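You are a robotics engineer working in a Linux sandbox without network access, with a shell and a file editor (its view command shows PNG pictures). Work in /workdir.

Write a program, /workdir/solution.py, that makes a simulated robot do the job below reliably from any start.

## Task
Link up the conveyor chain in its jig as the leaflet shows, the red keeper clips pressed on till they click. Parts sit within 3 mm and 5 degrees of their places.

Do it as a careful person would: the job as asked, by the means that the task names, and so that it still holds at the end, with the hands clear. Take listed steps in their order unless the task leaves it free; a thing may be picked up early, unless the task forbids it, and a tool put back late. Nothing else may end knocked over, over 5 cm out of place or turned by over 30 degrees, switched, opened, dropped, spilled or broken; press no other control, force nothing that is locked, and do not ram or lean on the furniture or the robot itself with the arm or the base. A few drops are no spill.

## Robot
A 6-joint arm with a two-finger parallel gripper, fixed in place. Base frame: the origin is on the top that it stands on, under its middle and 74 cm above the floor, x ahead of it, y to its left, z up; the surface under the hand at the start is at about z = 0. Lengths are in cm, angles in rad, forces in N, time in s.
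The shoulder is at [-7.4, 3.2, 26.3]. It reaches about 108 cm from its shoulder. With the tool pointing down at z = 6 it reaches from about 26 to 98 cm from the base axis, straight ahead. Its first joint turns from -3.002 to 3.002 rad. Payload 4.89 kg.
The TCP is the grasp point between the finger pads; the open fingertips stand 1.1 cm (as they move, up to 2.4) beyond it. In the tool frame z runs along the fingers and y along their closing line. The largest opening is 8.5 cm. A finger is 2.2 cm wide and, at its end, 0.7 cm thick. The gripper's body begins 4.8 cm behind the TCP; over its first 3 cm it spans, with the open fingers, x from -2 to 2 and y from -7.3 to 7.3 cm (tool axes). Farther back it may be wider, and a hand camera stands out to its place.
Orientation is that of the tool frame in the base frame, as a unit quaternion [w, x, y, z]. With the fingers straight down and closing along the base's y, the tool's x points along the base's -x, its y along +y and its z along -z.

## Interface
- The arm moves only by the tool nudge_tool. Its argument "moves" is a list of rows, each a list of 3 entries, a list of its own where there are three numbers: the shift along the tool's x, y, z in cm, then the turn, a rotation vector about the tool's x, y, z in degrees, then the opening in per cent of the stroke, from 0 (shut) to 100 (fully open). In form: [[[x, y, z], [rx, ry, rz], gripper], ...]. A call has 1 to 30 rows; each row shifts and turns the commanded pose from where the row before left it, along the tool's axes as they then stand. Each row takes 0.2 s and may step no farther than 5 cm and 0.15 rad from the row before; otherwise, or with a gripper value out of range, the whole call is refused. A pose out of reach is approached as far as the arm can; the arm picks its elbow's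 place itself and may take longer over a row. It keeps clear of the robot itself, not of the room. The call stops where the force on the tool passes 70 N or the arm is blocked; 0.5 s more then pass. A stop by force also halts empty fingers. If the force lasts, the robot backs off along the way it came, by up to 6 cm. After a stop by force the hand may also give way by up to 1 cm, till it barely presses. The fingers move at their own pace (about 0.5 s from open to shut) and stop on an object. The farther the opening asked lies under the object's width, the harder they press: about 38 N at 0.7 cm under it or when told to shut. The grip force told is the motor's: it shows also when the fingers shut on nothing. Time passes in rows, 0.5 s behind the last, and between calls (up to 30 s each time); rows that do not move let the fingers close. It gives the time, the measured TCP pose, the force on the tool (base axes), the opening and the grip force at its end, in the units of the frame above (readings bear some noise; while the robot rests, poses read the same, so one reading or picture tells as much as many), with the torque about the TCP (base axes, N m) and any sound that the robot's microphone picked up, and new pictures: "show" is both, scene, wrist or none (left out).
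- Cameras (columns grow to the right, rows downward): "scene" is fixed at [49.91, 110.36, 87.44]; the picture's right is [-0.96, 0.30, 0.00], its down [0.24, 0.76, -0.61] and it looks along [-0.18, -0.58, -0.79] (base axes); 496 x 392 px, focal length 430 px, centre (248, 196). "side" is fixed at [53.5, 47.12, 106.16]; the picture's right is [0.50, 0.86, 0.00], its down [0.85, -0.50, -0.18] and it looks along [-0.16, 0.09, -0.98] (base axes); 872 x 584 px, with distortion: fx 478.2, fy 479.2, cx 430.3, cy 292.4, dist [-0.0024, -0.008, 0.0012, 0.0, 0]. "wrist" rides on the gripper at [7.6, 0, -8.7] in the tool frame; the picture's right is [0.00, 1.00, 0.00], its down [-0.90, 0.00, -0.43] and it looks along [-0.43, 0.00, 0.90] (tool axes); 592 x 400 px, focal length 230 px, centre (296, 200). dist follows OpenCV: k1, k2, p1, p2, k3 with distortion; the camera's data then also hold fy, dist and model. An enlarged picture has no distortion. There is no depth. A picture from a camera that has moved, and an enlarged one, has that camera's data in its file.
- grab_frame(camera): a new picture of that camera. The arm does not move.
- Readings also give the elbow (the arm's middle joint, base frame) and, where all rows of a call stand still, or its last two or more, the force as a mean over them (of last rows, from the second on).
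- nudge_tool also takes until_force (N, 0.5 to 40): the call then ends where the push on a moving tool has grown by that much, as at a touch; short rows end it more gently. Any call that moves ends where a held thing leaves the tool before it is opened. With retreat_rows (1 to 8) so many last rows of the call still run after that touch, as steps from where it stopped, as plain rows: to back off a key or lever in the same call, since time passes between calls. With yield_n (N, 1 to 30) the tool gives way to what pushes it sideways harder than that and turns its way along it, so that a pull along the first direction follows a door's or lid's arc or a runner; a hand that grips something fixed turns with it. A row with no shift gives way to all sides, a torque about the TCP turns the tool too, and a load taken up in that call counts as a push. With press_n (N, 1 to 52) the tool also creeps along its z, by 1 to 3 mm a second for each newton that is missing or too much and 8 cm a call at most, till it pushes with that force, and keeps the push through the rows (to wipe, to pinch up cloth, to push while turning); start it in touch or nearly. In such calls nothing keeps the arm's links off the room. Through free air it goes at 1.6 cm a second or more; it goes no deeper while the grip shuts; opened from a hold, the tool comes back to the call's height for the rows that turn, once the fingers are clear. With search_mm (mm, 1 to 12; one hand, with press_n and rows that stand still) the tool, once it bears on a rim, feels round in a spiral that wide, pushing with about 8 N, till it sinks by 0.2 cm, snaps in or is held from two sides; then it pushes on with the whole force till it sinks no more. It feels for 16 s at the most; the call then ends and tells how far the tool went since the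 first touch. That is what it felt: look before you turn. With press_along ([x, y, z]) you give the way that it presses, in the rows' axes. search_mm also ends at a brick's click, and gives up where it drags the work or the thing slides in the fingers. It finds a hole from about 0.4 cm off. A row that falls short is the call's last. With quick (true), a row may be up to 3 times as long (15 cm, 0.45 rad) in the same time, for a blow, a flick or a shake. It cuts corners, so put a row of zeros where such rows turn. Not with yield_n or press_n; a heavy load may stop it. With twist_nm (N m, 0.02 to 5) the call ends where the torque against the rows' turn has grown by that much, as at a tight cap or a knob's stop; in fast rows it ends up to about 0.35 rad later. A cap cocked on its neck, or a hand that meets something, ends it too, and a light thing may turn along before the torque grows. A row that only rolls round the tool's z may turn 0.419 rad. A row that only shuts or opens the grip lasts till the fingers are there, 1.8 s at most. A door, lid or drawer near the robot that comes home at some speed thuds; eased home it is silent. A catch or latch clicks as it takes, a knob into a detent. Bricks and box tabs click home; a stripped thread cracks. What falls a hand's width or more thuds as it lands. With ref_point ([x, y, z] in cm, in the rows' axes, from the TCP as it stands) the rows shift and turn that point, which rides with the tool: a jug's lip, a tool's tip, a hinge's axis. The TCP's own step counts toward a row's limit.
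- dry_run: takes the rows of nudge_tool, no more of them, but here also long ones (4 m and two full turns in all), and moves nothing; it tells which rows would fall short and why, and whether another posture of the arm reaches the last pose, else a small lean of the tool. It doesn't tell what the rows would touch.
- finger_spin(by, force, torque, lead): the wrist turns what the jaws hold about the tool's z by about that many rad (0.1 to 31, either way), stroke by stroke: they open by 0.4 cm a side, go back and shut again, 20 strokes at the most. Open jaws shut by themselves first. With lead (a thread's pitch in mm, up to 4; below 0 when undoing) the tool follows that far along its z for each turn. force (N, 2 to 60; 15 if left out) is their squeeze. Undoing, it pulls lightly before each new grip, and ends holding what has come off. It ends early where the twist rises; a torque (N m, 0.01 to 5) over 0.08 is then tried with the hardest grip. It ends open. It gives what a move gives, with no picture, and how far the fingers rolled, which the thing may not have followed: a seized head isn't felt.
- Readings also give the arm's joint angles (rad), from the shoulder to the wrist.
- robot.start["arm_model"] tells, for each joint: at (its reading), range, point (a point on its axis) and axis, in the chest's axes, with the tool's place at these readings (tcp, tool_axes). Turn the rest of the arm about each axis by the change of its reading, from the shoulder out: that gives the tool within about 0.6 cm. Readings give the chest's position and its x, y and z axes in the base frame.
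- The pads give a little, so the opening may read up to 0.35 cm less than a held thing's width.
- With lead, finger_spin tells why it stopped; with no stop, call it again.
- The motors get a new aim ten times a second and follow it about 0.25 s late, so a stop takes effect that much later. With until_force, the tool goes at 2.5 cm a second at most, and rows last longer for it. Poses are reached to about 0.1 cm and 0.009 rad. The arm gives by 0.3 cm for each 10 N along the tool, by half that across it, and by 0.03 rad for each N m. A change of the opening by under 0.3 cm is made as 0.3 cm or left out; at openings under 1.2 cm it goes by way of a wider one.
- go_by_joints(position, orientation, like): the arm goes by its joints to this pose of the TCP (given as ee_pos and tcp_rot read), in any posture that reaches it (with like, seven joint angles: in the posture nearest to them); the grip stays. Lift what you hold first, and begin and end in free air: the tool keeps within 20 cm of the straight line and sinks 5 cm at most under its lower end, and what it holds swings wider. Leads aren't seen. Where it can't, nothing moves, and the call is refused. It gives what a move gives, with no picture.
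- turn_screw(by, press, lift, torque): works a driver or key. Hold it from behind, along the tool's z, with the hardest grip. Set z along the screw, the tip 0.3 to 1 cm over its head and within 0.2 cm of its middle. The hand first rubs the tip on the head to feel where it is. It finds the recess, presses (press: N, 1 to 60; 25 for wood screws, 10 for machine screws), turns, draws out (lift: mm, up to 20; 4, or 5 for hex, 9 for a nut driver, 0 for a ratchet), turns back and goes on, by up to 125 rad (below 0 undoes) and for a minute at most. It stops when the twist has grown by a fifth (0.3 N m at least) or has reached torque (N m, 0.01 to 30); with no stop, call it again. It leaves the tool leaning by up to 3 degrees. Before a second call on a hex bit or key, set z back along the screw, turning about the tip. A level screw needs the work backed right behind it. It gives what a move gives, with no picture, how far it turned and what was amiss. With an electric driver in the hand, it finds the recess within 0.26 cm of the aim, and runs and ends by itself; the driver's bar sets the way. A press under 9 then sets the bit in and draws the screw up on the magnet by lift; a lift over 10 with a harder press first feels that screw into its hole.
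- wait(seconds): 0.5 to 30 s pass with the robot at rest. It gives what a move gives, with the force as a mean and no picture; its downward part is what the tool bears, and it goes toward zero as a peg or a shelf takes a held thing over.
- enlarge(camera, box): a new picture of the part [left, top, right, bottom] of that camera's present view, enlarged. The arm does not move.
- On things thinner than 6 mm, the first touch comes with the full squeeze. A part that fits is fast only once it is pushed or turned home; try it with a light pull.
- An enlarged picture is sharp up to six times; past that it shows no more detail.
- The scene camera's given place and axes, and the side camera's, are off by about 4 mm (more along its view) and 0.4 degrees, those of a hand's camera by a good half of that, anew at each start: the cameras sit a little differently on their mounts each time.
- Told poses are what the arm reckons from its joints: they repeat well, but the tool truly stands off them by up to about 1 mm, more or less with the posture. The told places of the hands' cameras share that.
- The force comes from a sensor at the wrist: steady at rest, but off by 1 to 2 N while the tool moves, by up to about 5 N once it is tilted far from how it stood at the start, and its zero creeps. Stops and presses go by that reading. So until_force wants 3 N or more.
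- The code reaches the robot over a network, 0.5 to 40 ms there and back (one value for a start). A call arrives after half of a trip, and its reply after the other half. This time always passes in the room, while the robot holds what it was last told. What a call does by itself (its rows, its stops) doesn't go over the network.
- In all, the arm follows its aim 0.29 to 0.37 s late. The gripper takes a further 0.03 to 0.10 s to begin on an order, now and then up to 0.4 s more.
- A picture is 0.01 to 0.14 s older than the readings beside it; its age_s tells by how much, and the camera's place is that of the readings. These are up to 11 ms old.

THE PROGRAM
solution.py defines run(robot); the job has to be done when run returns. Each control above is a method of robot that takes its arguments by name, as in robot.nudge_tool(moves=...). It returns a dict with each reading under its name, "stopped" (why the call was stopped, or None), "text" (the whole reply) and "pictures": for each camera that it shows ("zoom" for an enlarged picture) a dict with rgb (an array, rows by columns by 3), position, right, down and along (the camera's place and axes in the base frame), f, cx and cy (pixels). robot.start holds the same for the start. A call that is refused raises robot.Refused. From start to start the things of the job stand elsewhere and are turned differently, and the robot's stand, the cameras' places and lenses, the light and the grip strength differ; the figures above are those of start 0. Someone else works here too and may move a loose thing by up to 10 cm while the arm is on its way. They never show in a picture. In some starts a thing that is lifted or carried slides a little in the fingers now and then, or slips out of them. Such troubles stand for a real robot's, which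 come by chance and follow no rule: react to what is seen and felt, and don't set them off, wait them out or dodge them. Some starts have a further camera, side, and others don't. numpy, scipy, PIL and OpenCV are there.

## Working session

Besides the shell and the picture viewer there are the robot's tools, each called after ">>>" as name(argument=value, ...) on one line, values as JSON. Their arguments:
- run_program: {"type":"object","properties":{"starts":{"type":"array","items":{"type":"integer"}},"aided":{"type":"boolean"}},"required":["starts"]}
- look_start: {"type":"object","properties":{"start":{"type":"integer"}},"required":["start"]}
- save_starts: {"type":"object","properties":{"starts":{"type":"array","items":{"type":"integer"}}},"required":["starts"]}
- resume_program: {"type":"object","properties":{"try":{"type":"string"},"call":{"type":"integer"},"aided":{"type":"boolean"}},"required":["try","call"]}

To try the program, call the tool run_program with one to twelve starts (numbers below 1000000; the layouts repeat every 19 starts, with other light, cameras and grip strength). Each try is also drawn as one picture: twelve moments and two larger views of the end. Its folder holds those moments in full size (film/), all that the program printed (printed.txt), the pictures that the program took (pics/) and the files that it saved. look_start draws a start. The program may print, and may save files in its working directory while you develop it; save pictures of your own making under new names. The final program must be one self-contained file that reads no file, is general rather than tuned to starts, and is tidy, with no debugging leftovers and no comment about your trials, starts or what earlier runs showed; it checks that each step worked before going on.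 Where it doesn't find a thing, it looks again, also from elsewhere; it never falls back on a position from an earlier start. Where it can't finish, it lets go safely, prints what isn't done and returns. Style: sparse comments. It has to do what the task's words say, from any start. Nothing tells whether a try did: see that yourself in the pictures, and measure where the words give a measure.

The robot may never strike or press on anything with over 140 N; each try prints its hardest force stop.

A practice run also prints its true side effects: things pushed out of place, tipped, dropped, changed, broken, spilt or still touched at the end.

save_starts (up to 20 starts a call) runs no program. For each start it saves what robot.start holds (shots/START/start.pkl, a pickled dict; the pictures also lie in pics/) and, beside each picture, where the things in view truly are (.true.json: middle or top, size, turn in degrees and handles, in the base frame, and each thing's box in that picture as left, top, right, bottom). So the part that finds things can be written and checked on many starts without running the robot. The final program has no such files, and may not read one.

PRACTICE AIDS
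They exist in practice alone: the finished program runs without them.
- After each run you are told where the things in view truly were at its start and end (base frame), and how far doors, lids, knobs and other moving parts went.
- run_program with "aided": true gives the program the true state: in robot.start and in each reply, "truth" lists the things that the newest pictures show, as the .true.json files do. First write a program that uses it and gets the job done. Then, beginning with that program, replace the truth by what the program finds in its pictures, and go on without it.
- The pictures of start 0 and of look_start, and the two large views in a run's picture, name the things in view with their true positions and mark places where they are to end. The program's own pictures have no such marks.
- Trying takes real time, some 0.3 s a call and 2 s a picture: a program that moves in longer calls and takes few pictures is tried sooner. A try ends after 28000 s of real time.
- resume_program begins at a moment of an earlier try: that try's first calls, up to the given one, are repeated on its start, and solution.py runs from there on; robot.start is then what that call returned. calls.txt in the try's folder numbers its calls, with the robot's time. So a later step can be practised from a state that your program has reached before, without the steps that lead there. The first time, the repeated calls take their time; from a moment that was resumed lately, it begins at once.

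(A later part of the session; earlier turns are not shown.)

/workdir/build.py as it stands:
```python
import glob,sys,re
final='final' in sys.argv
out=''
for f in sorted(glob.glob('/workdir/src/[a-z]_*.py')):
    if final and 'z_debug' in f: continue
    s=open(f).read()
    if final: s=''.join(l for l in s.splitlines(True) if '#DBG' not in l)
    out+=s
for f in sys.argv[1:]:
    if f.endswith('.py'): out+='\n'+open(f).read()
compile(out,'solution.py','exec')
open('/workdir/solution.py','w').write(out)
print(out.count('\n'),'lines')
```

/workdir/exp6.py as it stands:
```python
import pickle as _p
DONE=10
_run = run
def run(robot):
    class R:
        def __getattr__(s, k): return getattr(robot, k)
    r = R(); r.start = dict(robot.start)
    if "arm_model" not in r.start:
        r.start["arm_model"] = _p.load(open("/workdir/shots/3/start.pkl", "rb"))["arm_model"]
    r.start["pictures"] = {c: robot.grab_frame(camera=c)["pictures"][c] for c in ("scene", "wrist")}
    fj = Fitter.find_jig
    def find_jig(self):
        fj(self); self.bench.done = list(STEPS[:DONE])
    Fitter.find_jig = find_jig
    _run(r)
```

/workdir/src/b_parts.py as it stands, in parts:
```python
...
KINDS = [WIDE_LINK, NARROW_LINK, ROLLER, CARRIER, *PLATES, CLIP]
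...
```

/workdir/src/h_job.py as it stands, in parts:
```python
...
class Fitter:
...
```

```bash
cd /workdir && cp solution.py old/final_032.py && cp -r src old/src_d && cat src/z_debug.py src/g_bench.py && cat fake.py | head -80
```

```text
import pickle as _pickle, time as _time
np.set_printoptions(precision=3, suppress=True, linewidth=200)
_n = [0, 0]
_t0 = _time.time()
_log = open("log.txt", "w")


def dbg(*a):
    print(f"[{_n[1]:3d}|{_time.time() - _t0:4.0f}]", *[round(float(x), 3) if isinstance(x, (float, np.floating)) else x for x in a], flush=True, file=_log)


def dbg_call(arm, part, options):
    _n[1] += 1
    now = arm.now
    sound = {k: v for k, v in now.items() if "sound" in k or "heard" in k}
    if now["stopped"] or any(sound.values()) or options:
        dbg("   call", len(part), options, "t", now["time"], "hand", arm.hand[:3, 3], "F", np.array(now["wrist_force"]), "w", now["width"], (now["stopped"] or "")[:(200 if "70 N" in (now["stopped"] or "") else 60)], sound)


def dbg_picture(job, picture, name, **more):
    _n[0] += 1
    b = job.bench
    data = dict(rgb=picture.rgb.astype(np.uint8), told=picture.told, T=picture.T, f=picture.f, centre=picture.centre,
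                blockers=picture.blockers, hand=job.arm.hand, width=job.arm.width, jig=b.jig, leaflet=b.leaflet,
                loose=[(KINDS.index(p.kind), p.T) for p in b.loose], fitted=[(KINDS.index(p.kind), p.T) for p in b.fitted],
                held=job.held and (KINDS.index(job.held.kind), job.held.T), **more)
    _pickle.dump(data, open(f"p{_n[0]:03d}_{name}.pkl", "wb"))
    dbg("   picture", _n[0], name)


# ---------------------------------------------------------------- what stands where

class Bench:
    def __init__(self, jig, leaflet):
        self.jig, self.leaflet = jig, leaflet
        self.loose, self.done = [], []

    def seat(self, step):
        return self.jig @ pose(step.pitches * PITCH, 0, step.seat)

    @property
    def fitted(self):
        return [Part(step.kind, self.seat(step)) for step in self.done]

    def backdrop(self):
        return moved([LEAFLET_SOLID], self.leaflet) + moved([WALL], self.jig)

    def fixtures(self):
        return self.backdrop() + STAND_SOLIDS

    def clutter(self, near, without=None):
        """The solids of the top, the jig, the rack and the parts around a point."""
        solids = moved([np.array([[0, 0, 1.0, 0]])] + JIG.solids + RACK.solids, self.jig)
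        for part in self.loose + self.fitted:
            if norm(part.centre - near) < 18 and not (without and norm(part.centre - without.centre) < 0.3):
                solids += part.solids
        return solids

    def assembly(self, near):
        """The jig with the parts fitted around a point, as one shape in the jig's frame."""
        shape = Shape()
        shape.add(JIG, np.eye(4))
        for part in self.fitted:
            if norm(part.centre[:2] - near[:2]) < 12:
                shape.add(part.kind.shape, inv(self.jig) @ part.T)
        return shape

    def parts_in(self, picture, reach):
        """The loose parts that a picture shows."""
        covers = {"red": [], "yellow": [], "grey": moved(JIG.solids + [prism(RACK_OUTLINE, 0, 1.2)], self.jig)
                  + [faces - (0, 0, 0, 1.0) for faces in self.fixtures()]}
        found = []
        for colour, points in patches(picture, self.jig, covers, reach):
            kinds = [kind for kind in filter(self.wanted, KINDS)
                     if kind.colour in (("steel", "black") if colour == "grey" else (colour,))]
            while len(points) > 55:
                place = np.r_[points.mean(0)[:2], self.jig[2, 3]]
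                radius = max(1.5, norm(points[:, :2] - place[:2]).max() - 2.5)
                part, _ = identify(picture, kinds, pose(*place), radius)
                covered = part and hidden(points, picture.eye, part.solids, -0.6)
                if not part or covered.sum() < 40:
                    break
                found.append(part)
                points = points[~covered]
        for x in RACK_SLOTS:
            slot = self.jig @ pose(x, 13, 1.2)
            if picture.inside(picture.project(slot[:3, 3]), 10) and norm(slot[:2, 3] - picture.eye[:2]) < reach:
                found += self.plate_on_rails(picture, slot)
        return found

    def plate_on_rails(self, picture, slot):
        """A plate lies level on its two rails, or tipped over one of them if its middle is beyond it."""
        part, weight = identify(picture, PLATES, slot, 2.5)
        off = apply(inv(slot), part.centre)[0] if part else 0.0
        if part and abs(off) < 0.7:
            return [part]
        fits = [(part, weight * (abs(off) < RAIL_EDGE + 0.1))]
        for side in [np.sign(off)] if part else [-1, 1]:
            edge = slot @ turned([0, side * np.radians(13.5), 0], (side * RAIL_EDGE, 0, 0))
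            part, weight = identify(picture, PLATES, edge, 2.0)
            if part and side * apply(inv(edge), part.centre)[0] > -0.25:
                fits.append((part, weight))
        return [part for part, _ in [max(fits, key=lambda fit: fit[1] * bool(fit[0]))] if part]

    def wanted(self, kind):
        return any(step.kind is kind and step not in self.done for step in STEPS)

    def missing(self, kind):
        return (sum(step.kind is kind for step in STEPS)
                > sum(part.kind is kind for part in self.loose + self.fitted))

    def update(self, picture, reach):
        """Takes in what a picture shows. Returns the parts seen in it."""
        strays = [part for part in self.loose if part.stray]
        picture = picture.behind(self.fixtures() + [s for part in self.fitted + strays for s in part.solids])
        found = [part for part in self.parts_in(picture, reach) if gaps(part.centre, self.fixtures()) > 0.3]
        self.loose = [part for part in self.loose
                      if self.wanted(part.kind) and (part.stray or not wrong_colour(picture, part))]
        for part in found:
            if not any(old.stray and norm(old.centre[:2] - part.centre[:2]) < 2.2
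                       or old.detail > 1.2 * part.detail and norm(old.centre[:2] - part.centre[:2]) < 1.5
                       for old in self.loose):
                self.loose = [old for old in self.loose if norm(old.centre[:2] - part.centre[:2]) > 2.2] + [part]
        return found

    def forget(self, part):
        self.loose = [old for old in self.loose if old.kind is not part.kind or norm(old.centre - part.centre) > 1.5]

    def recheck(self, pictures, parts):
        """Corrects those of the parts that the pictures show well, and forgets those that have gone."""
        for part in parts:
            shape, others = part.kind.shape, self.clutter(part.centre, part)[1:]
            views = [p.behind(others) for p in pictures if share_in_view(p, shape, part.T) > 0.8]
            if views:
                self.forget(part)
                T = refine(views, shape, part.T, [0.5, 0.5, 0, 0, 0, 0.1], 0.3)
                if joint_support(views, shape, T)[0] > 0.42 and not part.stray:
                    self.loose.append(Part(part.kind, T, part.detail))
                else: dbg("  forgot", part.kind.name, part.centre, joint_support(views, shape, T))  #DBG

    def search(self, pictures, place):
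        """Finds the missing parts that lie around a place, in whatever attitude."""
        pictures = [picture.behind(self.fixtures()) for picture in pictures]
        self.recheck(pictures, self.loose)
        while kinds := list(filter(self.missing, KINDS)):
            things = [(JIG, self.jig), (RACK, self.jig)] + [(p.kind.shape, p.T) for p in self.loose + self.fitted]
            fits = [(kind, *find_stray([unexplained(p, things, kind.colour, place) for p in pictures],
                                       kind, place, self.clutter(place))) for kind in kinds]
            kind, weight, T = max(fits, key=lambda fit: fit[1])
            dbg("  search", [(k.name, round(w, 1)) for k, w, _ in fits], *([] if T is None else [apply(T, kind.shape.middle), "jig", apply(inv(self.jig) @ T, kind.shape.middle), "tilt", np.degrees(tilt_of(T))]))  #DBG
            if weight < 4.5:
                return
            _, y, z = apply(inv(self.jig), T[:3, 3])
            level = 1.2 if kind in PLATES and 11 < y < 16.5 else 0.0
            if tilt_of(T) < 0.08 and abs(z - level) < 0.2:
                self.loose.append(Part(kind, pose(*T[:2, 3], self.jig[2, 3] + level, yaw_of(T))))
            else:
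                self.loose.append(Part(kind, T, stray=True))

    def way_free(self, part):
        """The shortest level shift after which a part can be lifted straight out."""
        clutter = self.clutter(part.centre, part)
        for shift in sorted(disc(3.5, 0.5), key=norm) if part.stray else []:
            if part.passes([*np.linspace(0.1 * UP, 0.1 * UP + shift, 7),
                            *shift + np.outer(np.arange(1, 14), 0.3 * UP)], clutter):
                return shift
        return np.zeros(3)

    def uncovered(self):
        """The steps done whose parts nothing holds down yet."""
        return [step for step in self.done if step.kind is not CLIP and not any(
            abs(other.pitches - step.pitches) <= 1 and other.seat > step.seat for other in self.done)]

    def seated(self, picture, step):
        """Whether the picture shows the step's part in its seat."""
        shape, seat = step.kind.shape, self.seat(step)
        others = [s for part in self.fitted if norm(part.T[:3, 3] - seat[:3, 3]) > 0.1 for s in part.solids]
        picture = picture.behind(others + moved(JIG.solids, self.jig) * (step.seat >= JIG_TOP))
        T = refine([picture], shape, seat, [0.3, 0.3, 0.3, 0.05, 0.05, 0.05], 0.2)
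        off = inv(seat) @ T
        dbg("  seated?", step.kind.name, off[:3, 3], np.degrees(rotvec_of(off)), support(picture, shape, T))  #DBG
        return support(picture, shape, T)[0] > 0.45 and norm(off[:3, 3]) < 0.28 and norm(rotvec_of(off)) < 0.07
exec(open('/workdir/dev.py').read())
class Fake:
    """moves without a simulator, to check the planner"""
    class Refused(Exception): pass
    def __init__(s,n):
        s.start=pickle.load(open(f'/workdir/shots/{n}/start.pkl','rb')); s.now=dict(s.start)
        w,x,y,z=s.now['tcp_rot']; s.T=turned(Rotation.from_quat([x,y,z,w]).as_rotvec(),s.now['ee_pos']); s.rows=0
    def nudge_tool(s,moves,**k):
        assert len(moves)<=30
        for d,r,g in moves:
            assert norm(np.array(d))<5 and norm(np.radians(r))<.15,(d,r)
            s.T=s.T@turned(np.radians(r),d); s.rows+=1
        x,y,z,w=Rotation.from_matrix(s.T[:3,:3]).as_quat()
        s.now=dict(s.now,ee_pos=s.T[:3,3].tolist(),tcp_rot=[w,x,y,z],width=g*.0855,stopped=None)
        return s.now
Fake.dry_run=lambda s,moves:{'text':'every row is in reach'}
```

View /workdir/runs/032_start210/film.png

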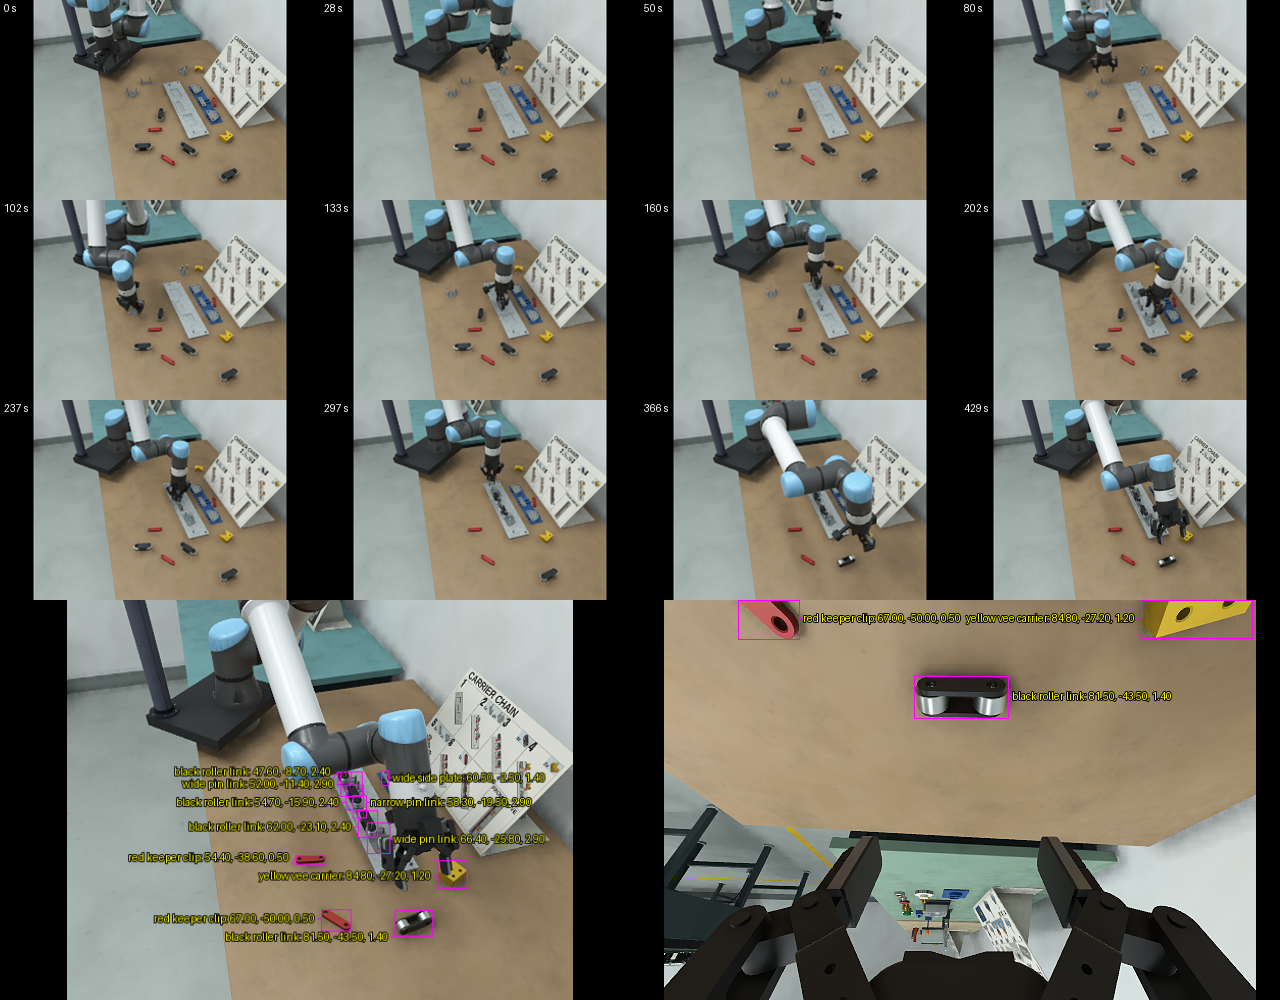

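```bash
cd /workdir && cat > exp9.py <<'EOF'
_park = Fitter.park
def park(self):
    import pickle
    try:
        return _park(self)
    except Stuck as e:
        if "no free" in str(e):
            b = self.bench
            pickle.dump(dict(jig=b.jig, leaflet=b.leaflet, loose=[(KINDS.index(p.kind), p.T, p.stray) for p in b.loose], done=len(b.done),
                held=(KINDS.index(self.held.kind), self.held.T), held_width=self.held_width, aim=self.arm.aim, opening=self.arm.opening, failed=self.failed,
                start={k: v for k, v in self.robot.start.items()}, now={k: v for k, v in self.arm.now.items() if k != "pictures"}), open("nofree.pkl", "wb"))
            raise SystemExit
        raise
Fitter.park = park
EOF
python build.py exp9.py
```

```text
1949 lines
```

>>> run_program(starts=[210])

```text
start 210: the program ran to its end; ended at 725 s after 419 calls; force stops 0; side effects: none; picture: runs/033_start210/film.png
truly, at the start (base frame, cm): wide pin link middle [46.6, 11.0, 2.1], turned 100.0 degrees; wide side plate middle [60.5, -2.5, 1.4], turned -45.0 degrees; narrow pin link middle [31.9, -10.3, 2.1], turned -147.0 degrees; narrow side plate middle [67.0, -10.7, 1.4], turned -45.0 degrees; wide pin link middle [30.2, -22.9, 2.1], turned -157.0 degrees; wide side plate middle [75.3, -17.3, 1.4], turned -45.0 degrees; black roller link middle [54.9, -50.1, 1.2], turned 33.0 degrees; black roller link middle [72.3, -41.6, 1.2], turned 170.0 degrees; black roller link middle [52.4, -29.8, 1.2], turned -69.0 degrees; black roller link middle [91.1, -44.9, 1.2], turned 55.0 degrees; yellow vee carrier middle [54.4, 16.6, 1.2], turned -166.0 degrees; yellow vee carrier middle [84.8, -27.2, 1.2], turned 68.0 degrees; red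 keeper clip middle [54.4, -38.6, 0.5], turned 34.0 degrees; red keeper clip middle [67.0, -50.0, 0.5], turned 174.0 degrees; red keeper clip middle [72.7, -6.9, 0.5], turned -65.0 degrees
truly, at the end (base frame, cm): wide pin link middle [52.0, -11.4, 2.9], turned -45.0 degrees; wide side plate middle [52.0, -11.4, 3.8], turned -45.0 degrees; narrow pin link middle [58.3, -19.5, 2.9], turned -45.0 degrees; narrow side plate middle [58.3, -19.5, 3.8], turned -45.0 degrees; wide pin link middle [66.4, -25.8, 2.9], turned -45.0 degrees; wide side plate middle [66.4, -25.7, 3.8], turned -45.0 degrees; black roller link middle [47.6, -8.7, 2.4], turned 135.0 degrees; black roller link middle [61.9, -23.1, 2.4], turned 136.0 degrees; black roller link middle [54.7, -15.9, 2.4], turned 134.0 degrees; black roller link middle [69.1, -30.2, 2.4], turned -45.0 degrees; yellow vee carrier middle [53.7, -9.7, 2.4], turned -45.0 degrees; yellow vee carrier middle [68.2, -24.0, 2.4], turned -45.0 degrees; red keeper clip middle [58.3, -19.5, 4.5], turned 135.0 degrees; red keeper clip middle [51.2, -12.3, 4.5], turned 135.0 degrees; red keeper clip middle [65.6, -26.6, 4.5], turned -45.0 degrees; leaflet middle [81.2, 3.4, 13.3], turned -45.0 degrees
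narrow pin link: stopped in row 5: the held thing left the tool
narrow pin link: it is no longer where it was
The chain is linked up and its three clips are on.
```

```bash
cd /workdir && sed -i 's/^DONE=.*/DONE=6/' exp6.py && python build.py exp6.py exp9.py
```

```text
1965 lines
```

>>> resume_program(try="032_start210", call=189)

```text
start 210: the program ran to its end; ended at 8093 s after 2895 calls; force stops 0; side effects: none; picture: runs/034_start210/film.png
truly, at the start (base frame, cm): wide pin link middle [46.6, 11.0, 2.1], turned 100.0 degrees; wide side plate middle [60.5, -2.5, 1.4], turned -45.0 degrees; narrow pin link middle [31.9, -10.3, 2.1], turned -147.0 degrees; narrow side plate middle [67.0, -10.7, 1.4], turned -45.0 degrees; wide pin link middle [30.2, -22.9, 2.1], turned -157.0 degrees; wide side plate middle [75.3, -17.3, 1.4], turned -45.0 degrees; black roller link middle [54.9, -50.1, 1.2], turned 33.0 degrees; black roller link middle [72.3, -41.6, 1.2], turned 170.0 degrees; black roller link middle [52.4, -29.8, 1.2], turned -69.0 degrees; black roller link middle [91.1, -44.9, 1.2], turned 55.0 degrees; yellow vee carrier middle [54.4, 16.6, 1.2], turned -166.0 degrees; yellow vee carrier middle [84.8, -27.2, 1.2], turned 68.0 degrees; red keeper clip middle [54.4, -38.6, 0.5], turned 34.0 degrees; red keeper clip middle [67.0, -50.0, 0.5], turned 174.0 degrees; red keeper clip middle [72.7, -6.9, 0.5], turned -65.0 degrees
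truly, at the end (base frame, cm): wide pin link middle [52.0, -11.4, 2.9], turned -45.0 degrees; wide side plate middle [60.5, -2.5, 1.4], turned -45.0 degrees; narrow pin link middle [58.3, -19.5, 2.9], turned -45.0 degrees; narrow side plate middle [67.0, -10.7, 1.4], turned -45.0 degrees; wide pin link middle [66.4, -25.8, 2.9], turned -45.0 degrees; wide side plate middle [75.3, -17.3, 1.4], turned -45.0 degrees; black roller link middle [47.6, -8.7, 2.4], turned 135.0 degrees; black roller link middle [62.0, -23.1, 2.4], turned 135.0 degrees; black roller link middle [54.7, -15.9, 2.4], turned 135.0 degrees; black roller link middle [81.3, -43.5, 1.4], turned 52.0 degrees; yellow vee carrier middle [54.4, 16.6, 1.2], turned -166.0 degrees; yellow vee carrier middle [84.8, -27.2, 1.2], turned 68.0 degrees; red keeper clip middle [54.4, -38.6, 0.5], turned 34.0 degrees; red keeper clip middle [67.0, -50.0, 0.5], turned 174.0 degrees; red keeper clip middle [72.7, -6.9, 0.5], turned -65.0 degrees
roller link: none found that can be picked up
roller link: none found that can be picked up
roller link: none found that can be picked up
roller link: none found that can be picked up
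roller link: none found that can be picked up
roller link: none found that can be picked up
roller link: none found that can be picked up
roller link: none found that can be picked up
roller link: none found that can be picked up
roller link: none found that can be picked up
roller link: none found that can be picked up
roller link: none found that can be picked up
roller link: none found that can be picked up
roller link: none found that can be picked up
roller link: none found that can be picked up
roller link: none found that can be picked up
Stopped: too many attempts
Not done: the roller link at 3 pitches from the jig's middle
Not done: the vee carrier at -2 pitches from the jig's middle
Not done: the vee carrier at 2 pitches from the jig's middle
Not done: the narrow side plate at 0 pitches from the jig's middle
Not done: the wide side plate at -2 pitches from the jig's middle
Not done: the wide side plate at 2 pitches from the jig's middle
Not done: the keeper clip at 0 pitches from the jig's middle
Not done: the keeper clip at -2 pitches from the jig's middle
Not done: the keeper clip at 2 pitches from the jig's middle
```

```bash
cd /workdir; grep -v "call\|picture" runs/034_start210/log.txt | head -50 | cut -c1-220; ls runs/034_start210 | head -30; du -sh runs/034_start210; df -h . | tail -1; cat src/d_find.py src/e_stray.py
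```

```text
[ 10| 325] calibrated [ 58.281 -19.455  -0.009] -44.821 [ 0.047 -0.03  -0.341] [ 0.063 -0.105 -0.142] [0.68, 0.74, 0.68, 0.71, 0.72, 0.67]
[ 23| 409] survey 8 [('keeper clip', [72.7, -7.0]), ('wide side plate', [60.4, -2.5]), ('narrow side plate', [67.0, -10.8]), ('wide side plate', [75.4, -17.3]), ('vee carrier', [54.3, 16.7]), ('vee carrier', [84.8, -27.2
[ 23| 409] ===== roller link 3
[ 26| 442]   search [('roller link', 0.0)]
[ 57| 611]   search [('roller link', 0.0)]
[ 61| 640]   search [('roller link', 0.0)]
[ 64| 673]   search [('roller link', 0.0)]
[ 68| 703]   search [('roller link', 0.0)]
[ 72| 732]   search [('roller link', 0.0)]
[ 76| 759]   search [('roller link', 0.0)]
[ 80| 784]   search [('roller link', 0.0)]
[ 83| 812]   search [('roller link', 0.0)]
[ 87| 841]   search [('roller link', 0.0)]
[ 91| 865]   search [('roller link', 0.0)]
[ 91| 865] TROUBLE roller link none found that can be picked up hand [ 41.17 -37.43  17.44] jig [  0.534 -24.812  17.449]
[ 92| 869] ===== roller link 3
[ 95| 894]   search [('roller link', 0.0)]
[126|1022]   search [('roller link', 0.0)]
[130|1055]   search [('roller link', 0.0)]
[133|1092]   search [('roller link', 0.0)]
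[137|1124]   search [('roller link', 0.0)]
[141|1156]   search [('roller link', 0.0)]
[145|1184]   search [('roller link', 0.0)]
[149|1213]   search [('roller link', 0.0)]
[152|1243]   search [('roller link', 0.0)]
[156|1280]   search [('roller link', 0.0)]
[160|1309]   search [('roller link', 0.0)]
[160|1309] TROUBLE roller link none found that can be picked up hand [ 41.08 -37.44  17.41] jig [  0.477 -24.882  17.419]
[161|1314] ===== roller link 3
[164|1341]   search [('roller link', 0.0)]
[195|1519]   search [('roller link', 0.0)]
[199|1547]   search [('roller link', 0.0)]
[202|1577]   search [('roller link', 0.0)]
[206|1608]   search [('roller link', 0.0)]
[210|1639]   search [('roller link', 0.0)]
[214|1667]   search [('roller link', 0.0)]
[218|1692]   search [('roller link', 0.0)]
[221|1722]   search [('roller link', 0.0)]
[225|1752]   search [('roller link', 0.0)]
[229|1776]   search [('roller link', 0.0)]
[229|1776] TROUBLE roller link none found that can be picked up hand [ 41.17 -37.42  17.46] jig [  0.527 -24.805  17.469]
[230|1779] ===== roller link 3
[233|1804]   search [('roller link', 0.0)]
[264|1944]   search [('roller link', 0.0)]
[268|1970]   search [('roller link', 0.0)]
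[271|2000]   search [('roller link', 0.0)]
[275|2030]   search [('roller link', 0.0)]
[279|2060]   search [('roller link', 0.0)]
[283|2087]   search [('roller link', 0.0)]
[287|2113]   search [('roller link', 0.0)]
calls.txt
film
film.png
log.txt
p001_cal.pkl
p002_cal.pkl
p003_cal.pkl
p004_cal.pkl
p005_cal.pkl
p006_cal.pkl
p007_survey.pkl
p008_survey.pkl
p009_survey.pkl
p010_survey.pkl
p011_survey.pkl
p012_survey.pkl
p013_survey.pkl
p014_survey.pkl
p015_survey.pkl
p016_survey.pkl
p017_close.pkl
p018_close.pkl
p019_close.pkl
p020_survey.pkl
p021_survey.pkl
p022_survey.pkl
p023_survey.pkl
p024_survey.pkl
p025_survey.pkl
p026_survey.pkl
900M	runs/034_start210
/dev/vda        252G  6.5G   75G   8% /


# ---------------------------------------------------------------- finding things

def chroma(rgb):
    """Log ratios red/green and blue/green, and log brightness."""
    log = np.log(np.asarray(rgb, np.float32) + 6)
    return np.stack([log[..., 0] - log[..., 1], log[..., 2] - log[..., 1], log.mean(-1)], -1)


def plan_view(picture, frame, xs, ys, z):
    """The picture laid on a level plane, and where it covers that plane."""
    grid = np.stack(np.meshgrid(xs, ys, [z]), -1)[:, :, 0]
    uv = picture.project(apply(frame, grid))
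    return sample(picture.rgb, uv), picture.inside(uv)


def guess_jig(pictures):
    """Rough poses of the jig, best first: a grey bar on the brown top, beside the blue rack."""
    cell = 0.7
    xs, ys = np.arange(-70, 125, cell), np.arange(-125, 125, cell)
    maps = np.zeros((len(ys), len(xs), 3), np.float32)
    for picture in pictures:
        rgb, seen = plan_view(picture, np.eye(4), xs, ys, 1.0)
        red, blue, _ = np.moveaxis(chroma(rgb), -1, 0)
        warm = red - blue
        maps += np.dstack([abs(warm) < 0.25, (warm < -0.5) & (blue > 0.15), warm > 0.3]) * seen[..., None]
    u = np.stack(np.meshgrid(*[np.arange(-45, 46) * cell] * 2), -1)
    found = []
    for yaw in np.radians(np.arange(0, 360, 5)):
        x, y = np.moveaxis(u @ pose(yaw=yaw)[:2, :2], -1, 0)
        jig = (abs(x) < 20) & (abs(y - 1.8) < 4.6)
        rack = (abs(x) < 15) & (abs(y - 13.75) < 3.2)
        around = (abs(x) < 24) & (y > -7) & (y < 10) & ~((abs(x) < 21) & (abs(y - 1.8) < 5.4))
        grey, blue, brown = (np.maximum(cv2.filter2D(maps[..., i], -1, m / m.sum()), 0)
                             for i, m in enumerate((jig, rack, around)))
        score = grey * brown * np.sqrt(blue)
        row, column = np.unravel_index(score.argmax(), score.shape)
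        found.append((score[row, column], pose(xs[column], ys[row], 0, yaw)))
    found.sort(key=lambda f: -f[0])
    guesses = []
    for score, T in found:
        if score > 0.04 and all(norm(T[:2, 3] - G[:2, 3]) > 8 or abs(wrap(yaw_of(T) - yaw_of(G))) > 0.5
                                for G in guesses):
            guesses.append(T)
    return guesses[:3]


def best_fit(pictures, shape, T, radius, swing, spacing):
    """The level pose near T from the picture that shows most of the shape."""
    fits = [locate(p, shape, T, radius, swing, [2, 2, 0, 0, 0, 0.1], spacing)[0] for p in pictures]
    return max(zip(pictures, fits), key=lambda f: evidence(f[0], shape, f[1]))[1]


def evidence(picture, shape, T):
    share, length = support(picture, shape, T)
    return (share - 0.3) * length


def colours(rgb):
    """Which cells have which colour, judged against the brown of the top."""
    logs = chroma(rgb)
    red, blue, light = np.moveaxis(logs, -1, 0)
    top = (red - blue > 0.2) & (red > 0.02) & (red < 0.4) & (blue > -0.6) & (light > 3.8)
    logs = logs - (np.median(logs[top], 0) if top.mean() > 0.02 else (0.15, -0.24, 4.5))
    red, blue, shade = np.moveaxis(logs, -1, 0)
    grey = (red - blue < -0.22) & (red - blue > -0.62) & (light > 2)
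    return {"red": (red > 0.22) & (blue > -0.2), "yellow": (blue < -0.27) & (red < 0.2),
            "grey": grey, "steel": grey & (shade > -0.3), "black": grey & (shade < 0.05),
            "brown": (abs(red) < 0.1) & (abs(blue) < 0.12)}


def coloured(picture, colour):
    if "colours" not in picture.fields:
        picture.fields["colours"] = colours(cv2.GaussianBlur(picture.rgb, (0, 0), 1))
    return picture.fields["colours"][colour]


def wrong_colour(picture, part):
    """Whether the part's top is in plain view, and not of its colour."""
    points = apply(part.T, [(x, *part.kind.face) for x in (-0.7, 0, 0.7)])
    uv = picture.project(points)
    if not picture.inside(uv).all() or hidden(points, picture.eye, picture.blockers, -0.3).any():
        return False
    column, row = uv.round().astype(int).T
    return not coloured(picture, part.kind.colour)[row, column].any()


def patches(picture, frame, covers, reach):
    """Patches of a part's colour on the top, as (colour, points). covers: what is known to be there."""
    cell = 0.25
    x, y, _ = apply(inv(frame), picture.eye)
    xs, ys = np.arange(x - reach, x + reach, cell), np.arange(y - reach, y + reach, cell)
    rgb, seen = plan_view(picture, frame, xs, ys, 0.8)
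    masks = colours(cv2.GaussianBlur(rgb, (0, 0), 0.6))
    found = []
    for colour in "red", "yellow", "grey":
        rows, columns = np.nonzero(masks[colour] & seen)
        points = apply(frame, np.c_[xs[columns], ys[rows], np.full(len(rows), 0.8)])
        mask = np.zeros(seen.shape, np.uint8)
        mask[rows, columns] = ~hidden(points, picture.eye, picture.blockers + covers[colour], -0.2)
        mask = cv2.morphologyEx(mask, cv2.MORPH_CLOSE, np.ones((2, 2)))
        labels, _ = ndimage.label(cv2.morphologyEx(mask, cv2.MORPH_OPEN, np.ones((3, 3))))
        for label in np.flatnonzero(np.bincount(labels.ravel())[1:] * cell ** 2 > 3.5) + 1:
            patch = labels == label
            around = cv2.dilate(patch.astype(np.uint8), np.ones((11, 11))).astype(bool) & ~patch
            rows, columns = np.nonzero(patch)
            if (len(rows) * cell ** 2 < 110 and np.hypot(np.ptp(rows), np.ptp(columns)) * cell < 26
                    and (colour != "grey" or masks["brown"][around].mean() > 0.2)):
                found.append((colour, apply(frame, np.c_[xs[columns], ys[rows], np.full(len(rows), 0.8)])))
    return found


def identify(picture, kinds, plane, radius):
    """The part that fits best on a plane around its origin, or None, and the evidence for it."""
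    best, most = None, 0.0
    scale = picture.scale(plane[:3, 3])
    on_plane = picture.within(plane)
    for kind in kinds:
        T, share = locate(on_plane, kind.shape, pose(*-kind.shape.middle[:2]), radius,
                          np.pi / 2 if kind.symmetric else np.pi, [1, 1, 0, 0, 0, 0.3],
                          np.clip(1.5 / scale, 0.2, 0.35), tries=2)
        # From straight above, a pin looks like a hole.
        weight = evidence(on_plane, kind.shape, T) * (0.68 if kind in PLATES and plane[2, 3] < 0.6 else 1)
        part = Part(kind, plane @ T, scale * share_in_view(on_plane, kind.shape, T) ** 3)
        if weight > most and not wrong_colour(picture, part):
            best, most = part if share > 0.39 and weight > 4.5 else None, weight
    return best, most


def share_in_view(picture, shape, T):
    points = apply(T, shape.points[::5])
    return (picture.inside(picture.project(points)) & ~hidden(points, picture.eye, picture.blockers)).mean()


def locate_held(picture, shape, G):
    """The part's pose between the pads, from a picture placed in the hand's frame."""
    tips = np.array([0, 0, G[2, 3] + 1])
    poses = [raised(pose(*tips) @ turned([0, a, 0]) @ pose(*-tips) @ G, dz)
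             for a in np.arange(-0.36, 0.37, 0.06) for dz in np.arange(-1.2, 0.5, 0.2)]
    shifts = np.outer(np.arange(-1.2, 1.25, 0.1), (1, 0, 0))
    scores = scan(picture, shape, poses, shifts, 0.16)
    best = refine([picture], shape, G, [0.5, 0.1, 0.2, 0.01, 0.05, 0.04], 0.2)
    most = support(picture, shape, best)[0] + 0.03
    for i in np.argsort(-scores.max(1))[:3]:
        slid = refine([picture], shape, pose(*shifts[scores[i].argmax()]) @ poses[i],
                      [0.5, 0.1, 0.5, 0.01, 0.1, 0.04], 0.12)
        share = support(picture, shape, slid)[0]
        if share > most:
            best, most = slid, share
    return best


# ---------------------------------------------------------------- parts that have fallen

def equals(kind, T):
    """The poses in which a part looks the same."""
    pivot = pose(0, 0, kind.shape.middle[2])
    turns = [[0, 0, 0]] + [[0, np.pi, 0]] * kind.reversible + [[0, 0, np.pi]] * kind.symmetric
    turns += [[np.pi, 0, 0]] * (kind.reversible and kind.symmetric)
    return [T @ pivot @ turned(turn) @ inv(pivot) for turn in turns]


def apart(kind, A, B):
    """How far the part's points lie apart in two poses."""
    points = kind.shape.middle + np.diag([3.0, 2.0, 2.0])
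    return min(norm(apply(A, points) - apply(T, points)).max() for T in equals(kind, B))


def distinct(kind, scored, spacing, count):
    """The best of the (score, pose) that differ by the spacing."""
    poses = []
    for _, T in sorted(scored, key=lambda s: -s[0]):
        if len(poses) < count and all(apart(kind, T, other) > spacing for other in poses):
            poses.append(T)
    return poses


def unexplained(picture, things, colour, place):
    """The picture with only those edges that lie by the colour and belong to none of the (shape, pose)."""
    scale = picture.scale(place)
    picture = picture.behind([s for shape, T in things for s in moved(shape.solids, T)])
    known = np.zeros(picture.rgb.shape[:2] + (2,), np.float32)
    for shape, T in things:
        _, uv, normals = picture.edges_of(shape, T)
        column, row = uv.round().astype(int).T
        known[row, column] = normals
    distance, nearest = ndimage.distance_transform_edt(~known.any(2), return_indices=True)
    nx, ny = np.moveaxis(known[tuple(nearest)], -1, 0)
    xx, xy, yy = np.moveaxis(picture.tensor(1.2), -1, 0)
    explained = (distance < 0.2 * scale) & (xx * nx * nx + 2 * xy * nx * ny + yy * ny * ny > 0.8 * (xx + yy))
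    patch = ndimage.binary_opening(coloured(picture, colour if colour in ("red", "yellow") else "grey"))
    near = ndimage.distance_transform_edt(~patch) < 0.25 * scale
    picture.fields = {}
    picture.wanted = (near & ~explained).astype(np.float32)[..., None]
    return picture


@lru_cache(2)
def silhouettes(shape, cell, reach, count=260, spins=48):
    """For all attitudes of the shape before a camera: the poses, and the edge directions cell by cell."""
    z = 1 - (2 * np.arange(count) + 1) / count
    around = np.exp(2.39996j * np.arange(count)) * np.sqrt(1 - z * z)
    spin = np.exp(2j * np.pi * np.arange(spins) / spins)[:, None]
    poses, templates = [], []
    for toward in np.c_[around.real, around.imag, z]:
        R = turning(toward, -UP) @ pose(*-shape.middle)
        points, tangents = shape.view(shape.middle + 23 * toward)
        points, tangents = apply(R, points), tangents @ R[:3, :3].T @ (1, 1j, 0)
        keep = abs(tangents) > 0.3
        places = spin * (points @ (1, 1j, 0) / (1 + points[:, 2] / 23))[keep] / cell
        rows, columns = np.clip(np.round([places.imag, places.real]).astype(int) + reach, 0, 2 * reach)
        template = np.zeros((spins, 2 * reach + 1, 2 * reach + 1), np.complex64)
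        template[np.arange(spins)[:, None], rows, columns] = -(spin * np.exp(1j * np.angle(tangents[keep]))) ** 2
        templates.append(sparse.csr_matrix(template.view(np.float32).reshape(spins, -1)))
        poses += [pose(yaw=a) @ R for a in np.angle(spin[:, 0])]
    return np.array(poses), sparse.vstack(templates).tocsr()


def attitudes(picture, kind, place):
    """Scored poses within 4 cm of the place that one picture favours; their distance stays open."""
    cell, reach, stray = 0.25, 18, 17
    frame = turning(picture.T[:3, 2], place - picture.eye) @ picture.T
    frame[:3, 3] = place
    line = np.arange(-reach - stray, reach + stray + 1) * cell
    grid = apply(frame, np.stack(np.meshgrid(line, line, [0.0]), -1)[:, :, 0])
    field = sample(direction_field(picture, 0.6 * cell * picture.scale(place)), picture.project(grid))
    if norm(field).sum() < 30:
        return []
    windows = np.lib.stride_tricks.sliding_window_view(field, (2 * stray + 1,) * 2, (0, 1))
    poses, templates = silhouettes(kind.shape, cell, reach)
    x, _, z = -poses[:, 2, :3].T
    some = ((z > -0.1) | (not kind.reversible)) & ((x > -0.1) | (not kind.symmetric))
    poses, templates = poses[some], templates[some]
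    scores = templates @ windows.reshape(-1, (2 * stray + 1) ** 2)
    rows, columns = np.array(np.divmod(scores.argmax(1), 2 * stray + 1)) - stray
    scores = scores.max(1) - 0.1 * np.ravel(templates.power(2).sum(1))
    return [(scores[i], frame @ pose(columns[i] * cell, rows[i] * cell) @ poses[i])
            for i in np.argsort(-scores)[:60]]


def joint_support(pictures, shape, T):
    """The share of the shape's visible edges that the pictures show, and their length in all."""
    shares, lengths = np.array([support(picture, shape, T) for picture in pictures]).T
    return shares @ lengths / max(lengths.sum(), 1), lengths.sum()


def find_stray(pictures, kind, place, solids):
    """The evidence for a part of the kind around the place, lying anyhow among the solids, and its pose."""
    shape, rough = kind.shape, []
    for picture in pictures:
        scored = [s for shift in disc(9.5, 6.5) for s in attitudes(picture, kind, place + shift)]
        for T in distinct(kind, scored, 1.0, 20):
            ray = apply(T, shape.middle) - picture.eye
            shifts = np.outer(np.arange(-5, 3.5, 0.2), ray / norm(ray))
            scores = sum(scan(p, shape, [T], shifts, 0.3)[0] * support(p, shape, T)[1] for p in pictures)
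            scores *= gaps(apply(T, shape.points[::6]) + shifts[:, None], solids).min(1) > -0.7
            rough.append((scores.max(), pose(*shifts[scores.argmax()]) @ T))
    best = (0.0, None)
    for T in distinct(kind, rough, 0.7, 12):
        for slack in 0.3, 0.12:
            T = refine(pictures, shape, T, [1, 1, 1, 0.3, 0.3, 0.3], slack)
        share, length = joint_support(pictures, shape, T)
        if share > 0.33 and -0.45 < gaps(apply(T, shape.points[::3]), solids).min() < 0.8:
            best = max(best, ((share - 0.2) * length / len(pictures), min(equals(kind, T), key=tilt_of)),
                       key=lambda b: b[0])
    return best
```

```bash
cd /workdir && cat dev.py; cat t41.py; cat t42.py; cat t34.py; sed -n 1,182p src/b_parts.py
```

```text
import glob,pickle,json,sys,time
for f in sorted(glob.glob('/workdir/src/[a-z]_*.py')): exec(compile(open(f).read(),f,'exec'))
from mont import mont
np.set_printoptions(precision=3,suppress=True,linewidth=200)
def draw(pic,items,gain=1.3,up=1):
    im=np.clip(pic.rgb*gain,0,255).astype(np.uint8).copy()
    if up>1: im=cv2.resize(im,None,fx=up,fy=up,interpolation=cv2.INTER_CUBIC)
    for sh,T,col in items:
        _,uv,n=pic.edges_of(sh,T)
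        for u,v in (uv+.5)*up-.5: im[int(round(v)),int(round(u))]=col
    return im
def things(s):
    th={}
    for f in glob.glob(f'/workdir/shots/{s}/pics/*.true.json'):
        for t in json.load(open(f))['things']: th[(t['name'],tuple(t['centre']))]=t
    return list(th.values())
def load(fn):
    d=pickle.load(open(fn,'rb'))
    T=d['told']
    p=Picture(dict(rgb=d['rgb'],right=T[:3,0],down=T[:3,1],along=T[:3,2],position=T[:3,3],f=d['f'][0],cx=d['centre'][0]+.5,cy=d['centre'][1]+.5),None,d['blockers'])
    p.T=d['T']
    b=Bench(d['jig'],d['leaflet'])
    b.loose=[Part(KINDS[k],T) for k,T in d['loose']]; b.done=[min((s for s in STEPS if s.kind is KINDS[k]),key=lambda s:norm(b.seat(s)[:3,3]-T[:3,3])) for k,T in d['fitted']]
    return p,b,d
NAMES={'black roller link':'roller link','yellow vee carrier':'vee carrier','red keeper clip':'keeper clip'}
def truth(s):
    return [(NAMES.get(t['name'],t['name']),np.array(t['centre']),np.radians(t['yaw'])) for t in things(s%19) if t['name']!='leaflet']
exec(open('/workdir/fake.py').read())
import time
d=pickle.load(open('runs/024_start22/p096_close.pkl','rb'))
r=Fake(3); f=Fitter(r)
f.bench=b=Bench(d['jig'],d['leaflet']); b.loose=[Part(KINDS[k],T) for k,T in d['loose']]; b.done=STEPS[:10]
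T=pose(36.42,17.02,1.17,np.radians(43))@pose(0,-WIDE_PLATE.shape.middle[1])
p=Part(WIDE_PLATE,T,stray=True); b.loose.append(p)
print([(q.kind.name,q.centre) for q in b.loose])
t=time.time(); g=f.best_grasp(p,STEPS[10]); print(g and (g.width,g.cost,np.degrees(tilt_of(g.G)),g.G), time.time()-t)
g=f.choose(STEPS[10]); print(g and (g.part.centre,g.width,g.cost))
f.arm.aim=pose(40,18,14,0.3); r.T=f.arm.aim@FLIP
r.nudge_tool([[[0,0,0],[0,0,0],0]])
r.now['text']=''
_d=dbg
def dbg(*a): print(*a)
def dbg_call(*a): pass
b.forget(p); t=time.time()
print(f.push(p,STEPS[10]), time.time()-t, b.jig[:3,3], np.degrees(yaw_of(b.jig)))
exec(open('/workdir/fake.py').read())
p,b,d=load('runs/029_start114/p047_sight.pkl')
r=Fake(0); f=Fitter(r); f.bench=b
H=d['hand'].copy(); H[:3,3]=[38.15,61.38,5.81]
print(H, np.degrees(tilt_of(H)))
m,roll,wr,el=f.arm.posture(H); print(m,roll); print(wr); print(el); print(f.arm.axis)
print(f.clearance([H],hand_points(2.4,1.2)))
import sys; a=sys.argv[1:]; sys.argv=sys.argv[:1]
exec(open('fake.py').read())
def dbg(*a): pass
dbg_picture=dbg_call=lambda *a,**k:None
import os
if not os.path.exists('tmp/benches.pkl'):
    out={}
    for s in range(19):
        j=Fitter(Fake(s)); j.find_jig(); out[s]=(j.bench.jig,j.bench.leaflet)
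    pickle.dump(out,open('tmp/benches.pkl','wb'))
B=pickle.load(open('tmp/benches.pkl','rb'))
K={k.name:k for k in KINDS}
def parts(s):
    out=[]
    for n,c,y in truth(s):
        k=K[n]; z=1.2 if k in PLATES else 0
        out.append(Part(k,pose(c[0],c[1],z,y)@pose(*-k.shape.middle[:2])))
    return out
if __name__=='__main__':
  for s in range(19):
    j=Fitter(Fake(s)); j.bench=b=Bench(*B[s]); b.loose=parts(s); line_=[]
    for q in b.loose:
        step=next(x for x in STEPS if x.kind is q.kind)
        g=j.best_grasp(q,step)
        if not g: line_.append(f'NONE {q.kind.name} {q.centre[:2].round(0)}')
        elif g.cost>2.9 or (not g.direct and q.kind in PLATES): line_.append(f'{q.kind.name[:8]} {q.centre[:2].round(0)} c{g.cost:.1f} w{g.width:.1f} l{np.degrees(tilt_of(g.G)):.0f}')
    print(s,len(b.loose),'jig',b.jig[:2,3].round(0),round(np.degrees(yaw_of(b.jig))),'|'.join(line_),flush=True)


def plate_outline(wide, r=1.145):
    ears = [(x * 1.6, 2.9, 0.695) for x in (-1, 1)] if wide else []
    return hull_of([(-HALF, 0, r), (HALF, 0, r)] + ears)


def pin_link(wide):
    shape = Shape()
    shape.slab(plate_outline(wide), 0, 0.4)
    for x in -1, 1:
        shape.pin(x * HALF, 0, 0.395, 0.4, 4.22, 0.12)
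        if wide:
            shape.pin(x * STUD[0], STUD[1], 0.3, 0.4, 3.32, 0.12)
    return shape


def side_plate(wide):
    shape = Shape()
    shape.slab(plate_outline(wide), 0, 0.4)
    for x in -1, 1:
        shape.hole(x * HALF, 0, 0.427, 0.49, 0.4)
        if wide:
            shape.hole(x * STUD[0], STUD[1], 0.335, 0.4, 0.4)
    return shape


def roller_link():
    shape = Shape()
    shape.slab(plate_outline(False), 0, 0.4)
    shape.slab(plate_outline(False), 2.0, 2.4)
    for x in -HALF, HALF:
        shape.hole(x, 0, 0.438, 0.516, 2.4)
        shape.cylinder(x, 0, 1.43, 0.46, 1.94)
        for z in 0.46, 1.94:
            shape.loop(hull_of([(x, 0, 1.43)]), z)
    return shape


def vee_carrier():
    shape = Shape()
    outline = np.array([(-2.4, 1.7), (2.4, 1.7), (2.4, 5.69), (2, 5.69), (0, 3.7),
                        (-2, 5.69), (-2.4, 5.69)])
    shape.loop(outline, 0)
    shape.loop(outline, 2.3)
    shape.solid(box(-2.4, 2.4, 1.7, 3.7), 0, 2.3)
    for x in -1, 1:
        shape.solid(np.array([(0, 3.6), (2.4, 3.6), (2.4, 5.69), (2, 5.69), (0, 3.7)]) * (x, 1), 0, 2.3)
        shape.hole(x * STUD[0], STUD[1], 0.326, 0.434, 2.3)
    for x, y in outline:
        shape.edge([(x, y, 0), (x, y, 2.3)], closed=False)
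    return shape


def keeper_clip():
    shape = Shape()
    shape.slab(plate_outline(False, 0.885), 0, 0.9)
    for x in -HALF, HALF:
        shape.hole(x, 0, 0.413, 0.515, 0.9)
    return shape


JIG_OUTLINE = box(-20.51, 20.51, -3.21, 6.84)
RACK_OUTLINE = box(-15, 15, 10.5, 17)
RACK_SLOTS = (-10.5, 0, 10.5)
RAIL_EDGE = 1.36


def jig_shape():
    shape = Shape(0.2)
    shape.solid(JIG_OUTLINE, 0, JIG_TOP)
    shape.loop(JIG_OUTLINE, JIG_TOP)
    for x, far in (-2 * PITCH, 3.667), (0, 1.217), (2 * PITCH, 3.667):
        shape.loop(box(x - 3.764, x + 3.764, -1.217, far), JIG_TOP)
    for x in -1, 1:
        shape.pin(x * 3.5 * PITCH, 0, 0.395, JIG_TOP, 2.6, 0.1)
        shape.loop(hull_of([(x * 19.2, 5.52, 0.45)]), 1.32)
    return shape


JIG = jig_shape()


def leaflet_shape():
    """The leaning board; the origin is the middle of its lower edge."""
    shape = Shape(0.5)
    face = turned([np.radians(60), 0, 0], (0, 0.1, 0.5))
    shape.edge(apply(face, np.c_[box(-21, 21, 0, 30), np.zeros(4)]))
    for x in -10.1, 0, 10.1:
        shape.edge(apply(face, [(x, 0.75, 0), (x, 27, 0)]), closed=False)
    for v in 13.9, 27:
        shape.edge(apply(face, [(-20.2, v, 0), (20.2, v, 0)]), closed=False)
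    shape.corners = np.array([(x, y, z) for x in (-21, 21) for y, z in
                              ((0, 0), (0, 0.5), (15.1, 26.6), (15.8, 26.6), (19.4, 0))])
    return shape


def hull_solid(points):
    return np.unique(np.round(ConvexHull(points).equations, 4), axis=0)


LEAFLET = leaflet_shape()
LEAFLET_SOLID = hull_solid(LEAFLET.corners)
STAND_SOLIDS = [prism(box(-12.5, 15.3, -21.3, 13.4), 6, 10.2), prism(hull_of([(6, 0, 9.5)], 12), 0, 6),
                prism(hull_of([(6, 0, 7.8)], 12), 10, 33), prism(hull_of([(-9, -16, 4.5)], 8), 10, 90)]
WALL = prism(box(-200, 200, 45, 90), -10, 200)


def rack_shape():
    shape = Shape(0.2)
    shape.slab(RACK_OUTLINE, 0, 0.3)
    for x in RACK_SLOTS:
        for side in -1, 1:
            shape.slab(box(x + side * 0.6, x + side * RAIL_EDGE, 10.75, 16.8), 0.3, 1.2)
    return shape


RACK = rack_shape()

# A grip: the hand's place and turn on the part, the width between the pads, the height of the
# fingertips over the underside, and its cost. Parts are only fitted in grips that cost under 1.
Grip = namedtuple("Grip", "x y yaw width height cost")
# face: y and z of a plain spot on top of the part.
# symmetric: the same after half a turn; reversible: the same upside down.
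Kind = namedtuple("Kind", "name shape colour face symmetric reversible grips")
ACROSS, LENGTHWISE = 0.0, np.pi / 2


def pin_grips():
    by_one_pin = [Grip(x, 0, a, 0.8, 0.9, 2.0) for x in (-HALF, HALF)
                  for a in np.radians(np.arange(0, 180, 15))]
    return [Grip(0, 0, LENGTHWISE, 5.87, 0.9, 0)] + by_one_pin


def shifted_grips(y, width, height, reach):
    return [Grip(x, y, ACROSS, width, height, 0.5 * abs(x)) for x in np.linspace(-reach, reach, 5)]


WIDE_LINK = Kind("wide pin link", pin_link(True), "steel", (0, 0.4), False, False, pin_grips())
NARROW_LINK = Kind("narrow pin link", pin_link(False), "steel", (0, 0.4), True, False, pin_grips())
ROLLER = Kind("roller link", roller_link(), "black", (0, 2.4), True, True,
              shifted_grips(0, 2.29, 0.55, 0.3) + [Grip(0, 0, LENGTHWISE, 7.94, 0.5, 3.0)]
              + [Grip(x, 0, a, 2.86, 0.3, 2.0) for x in (-HALF, HALF)
                 for a in np.radians([-45, -30, -15, 0, 15, 30, 45])])
CARRIER = Kind("vee carrier", vee_carrier(), "yellow", (2.7, 2.3), False, True,
               [Grip(0, y, LENGTHWISE, 4.8, 0.5, abs(y - 3.5)) for y in (3.5, 3.0, 4.2)]
               + [Grip(x, 3.7, ACROSS, 4.0, 0.5, 2.0) for x in (-1.8, 1.8)])
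WIDE_PLATE = Kind("wide side plate", side_plate(True), "steel", (0, 0.4), False, True,
                  shifted_grips(1.225, 4.74, 0.05, 0.5) + [Grip(0, 0, LENGTHWISE, 7.37, 0.05, 3.0)])
NARROW_PLATE = Kind("narrow side plate", side_plate(False), "steel", (0, 0.4), True, True,
                    shifted_grips(0, 2.29, 0.05, 1.0) + [Grip(0, 0, LENGTHWISE, 7.37, 0.05, 3.0)])
CLIP = Kind("keeper clip", keeper_clip(), "red", (0, 0.9), True, True,
            shifted_grips(0, 1.77, 0.2, 0.8) + [Grip(0, 0, LENGTHWISE, 6.85, 0.15, 3.0)]
            + [Grip(x, 0, ACROSS, 1.77, z, 1.5 + z) for x in (-2.4, -1.6, 0, 1.6, 2.4) for z in (0.2, 0.45)])
PLATES = [WIDE_PLATE, NARROW_PLATE]
KINDS = [WIDE_LINK, NARROW_LINK, ROLLER, CARRIER, *PLATES, CLIP]

# The leaflet's steps 2 to 6: part, place along the chain in pitches, height of its underside,
# and the height of the pins or the rim that it has to pass.
Step = namedtuple("Step", "kind pitches seat entry")
STEPS = (
    [Step(NARROW_LINK if n == 0 else WIDE_LINK, n, POCKET_FLOOR, JIG_TOP) for n in (0, -2, 2)]
    + [Step(ROLLER, n, 1.2, 5.02) for n in (-1, 1, -3, 3)]
    + [Step(CARRIER, n, 1.2, 4.12) for n in (-2, 2)]
    + [Step(NARROW_PLATE if n == 0 else WIDE_PLATE, n, 3.6, 5.02) for n in (0, -2, 2)]
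    + [Step(CLIP, n, 4.0, 5.02) for n in (0, -2, 2)])


class Part:
    """detail: how well it was seen. A stray lies neither flat on the top nor on its rails."""

    def __init__(self, kind, T, detail=0.0, stray=False):
        self.kind, self.T, self.detail, self.stray = kind, T, detail, stray
        self.centre = apply(T, kind.shape.middle)
        self.solids = moved(kind.shape.solids, T)
        self.foot = apply(T, kind.shape.corners)[:, 2].min()

    def passes(self, shifts, solids):
        """Whether the part, shifted so, stays as clear of the solids as it is now."""
        points = apply(self.T, self.kind.shape.points[::3])
        least = min(gaps(points, solids).min(), 0) - 0.1
        return all(gaps(points + shift, solids).min() > least for shift in shifts)
```

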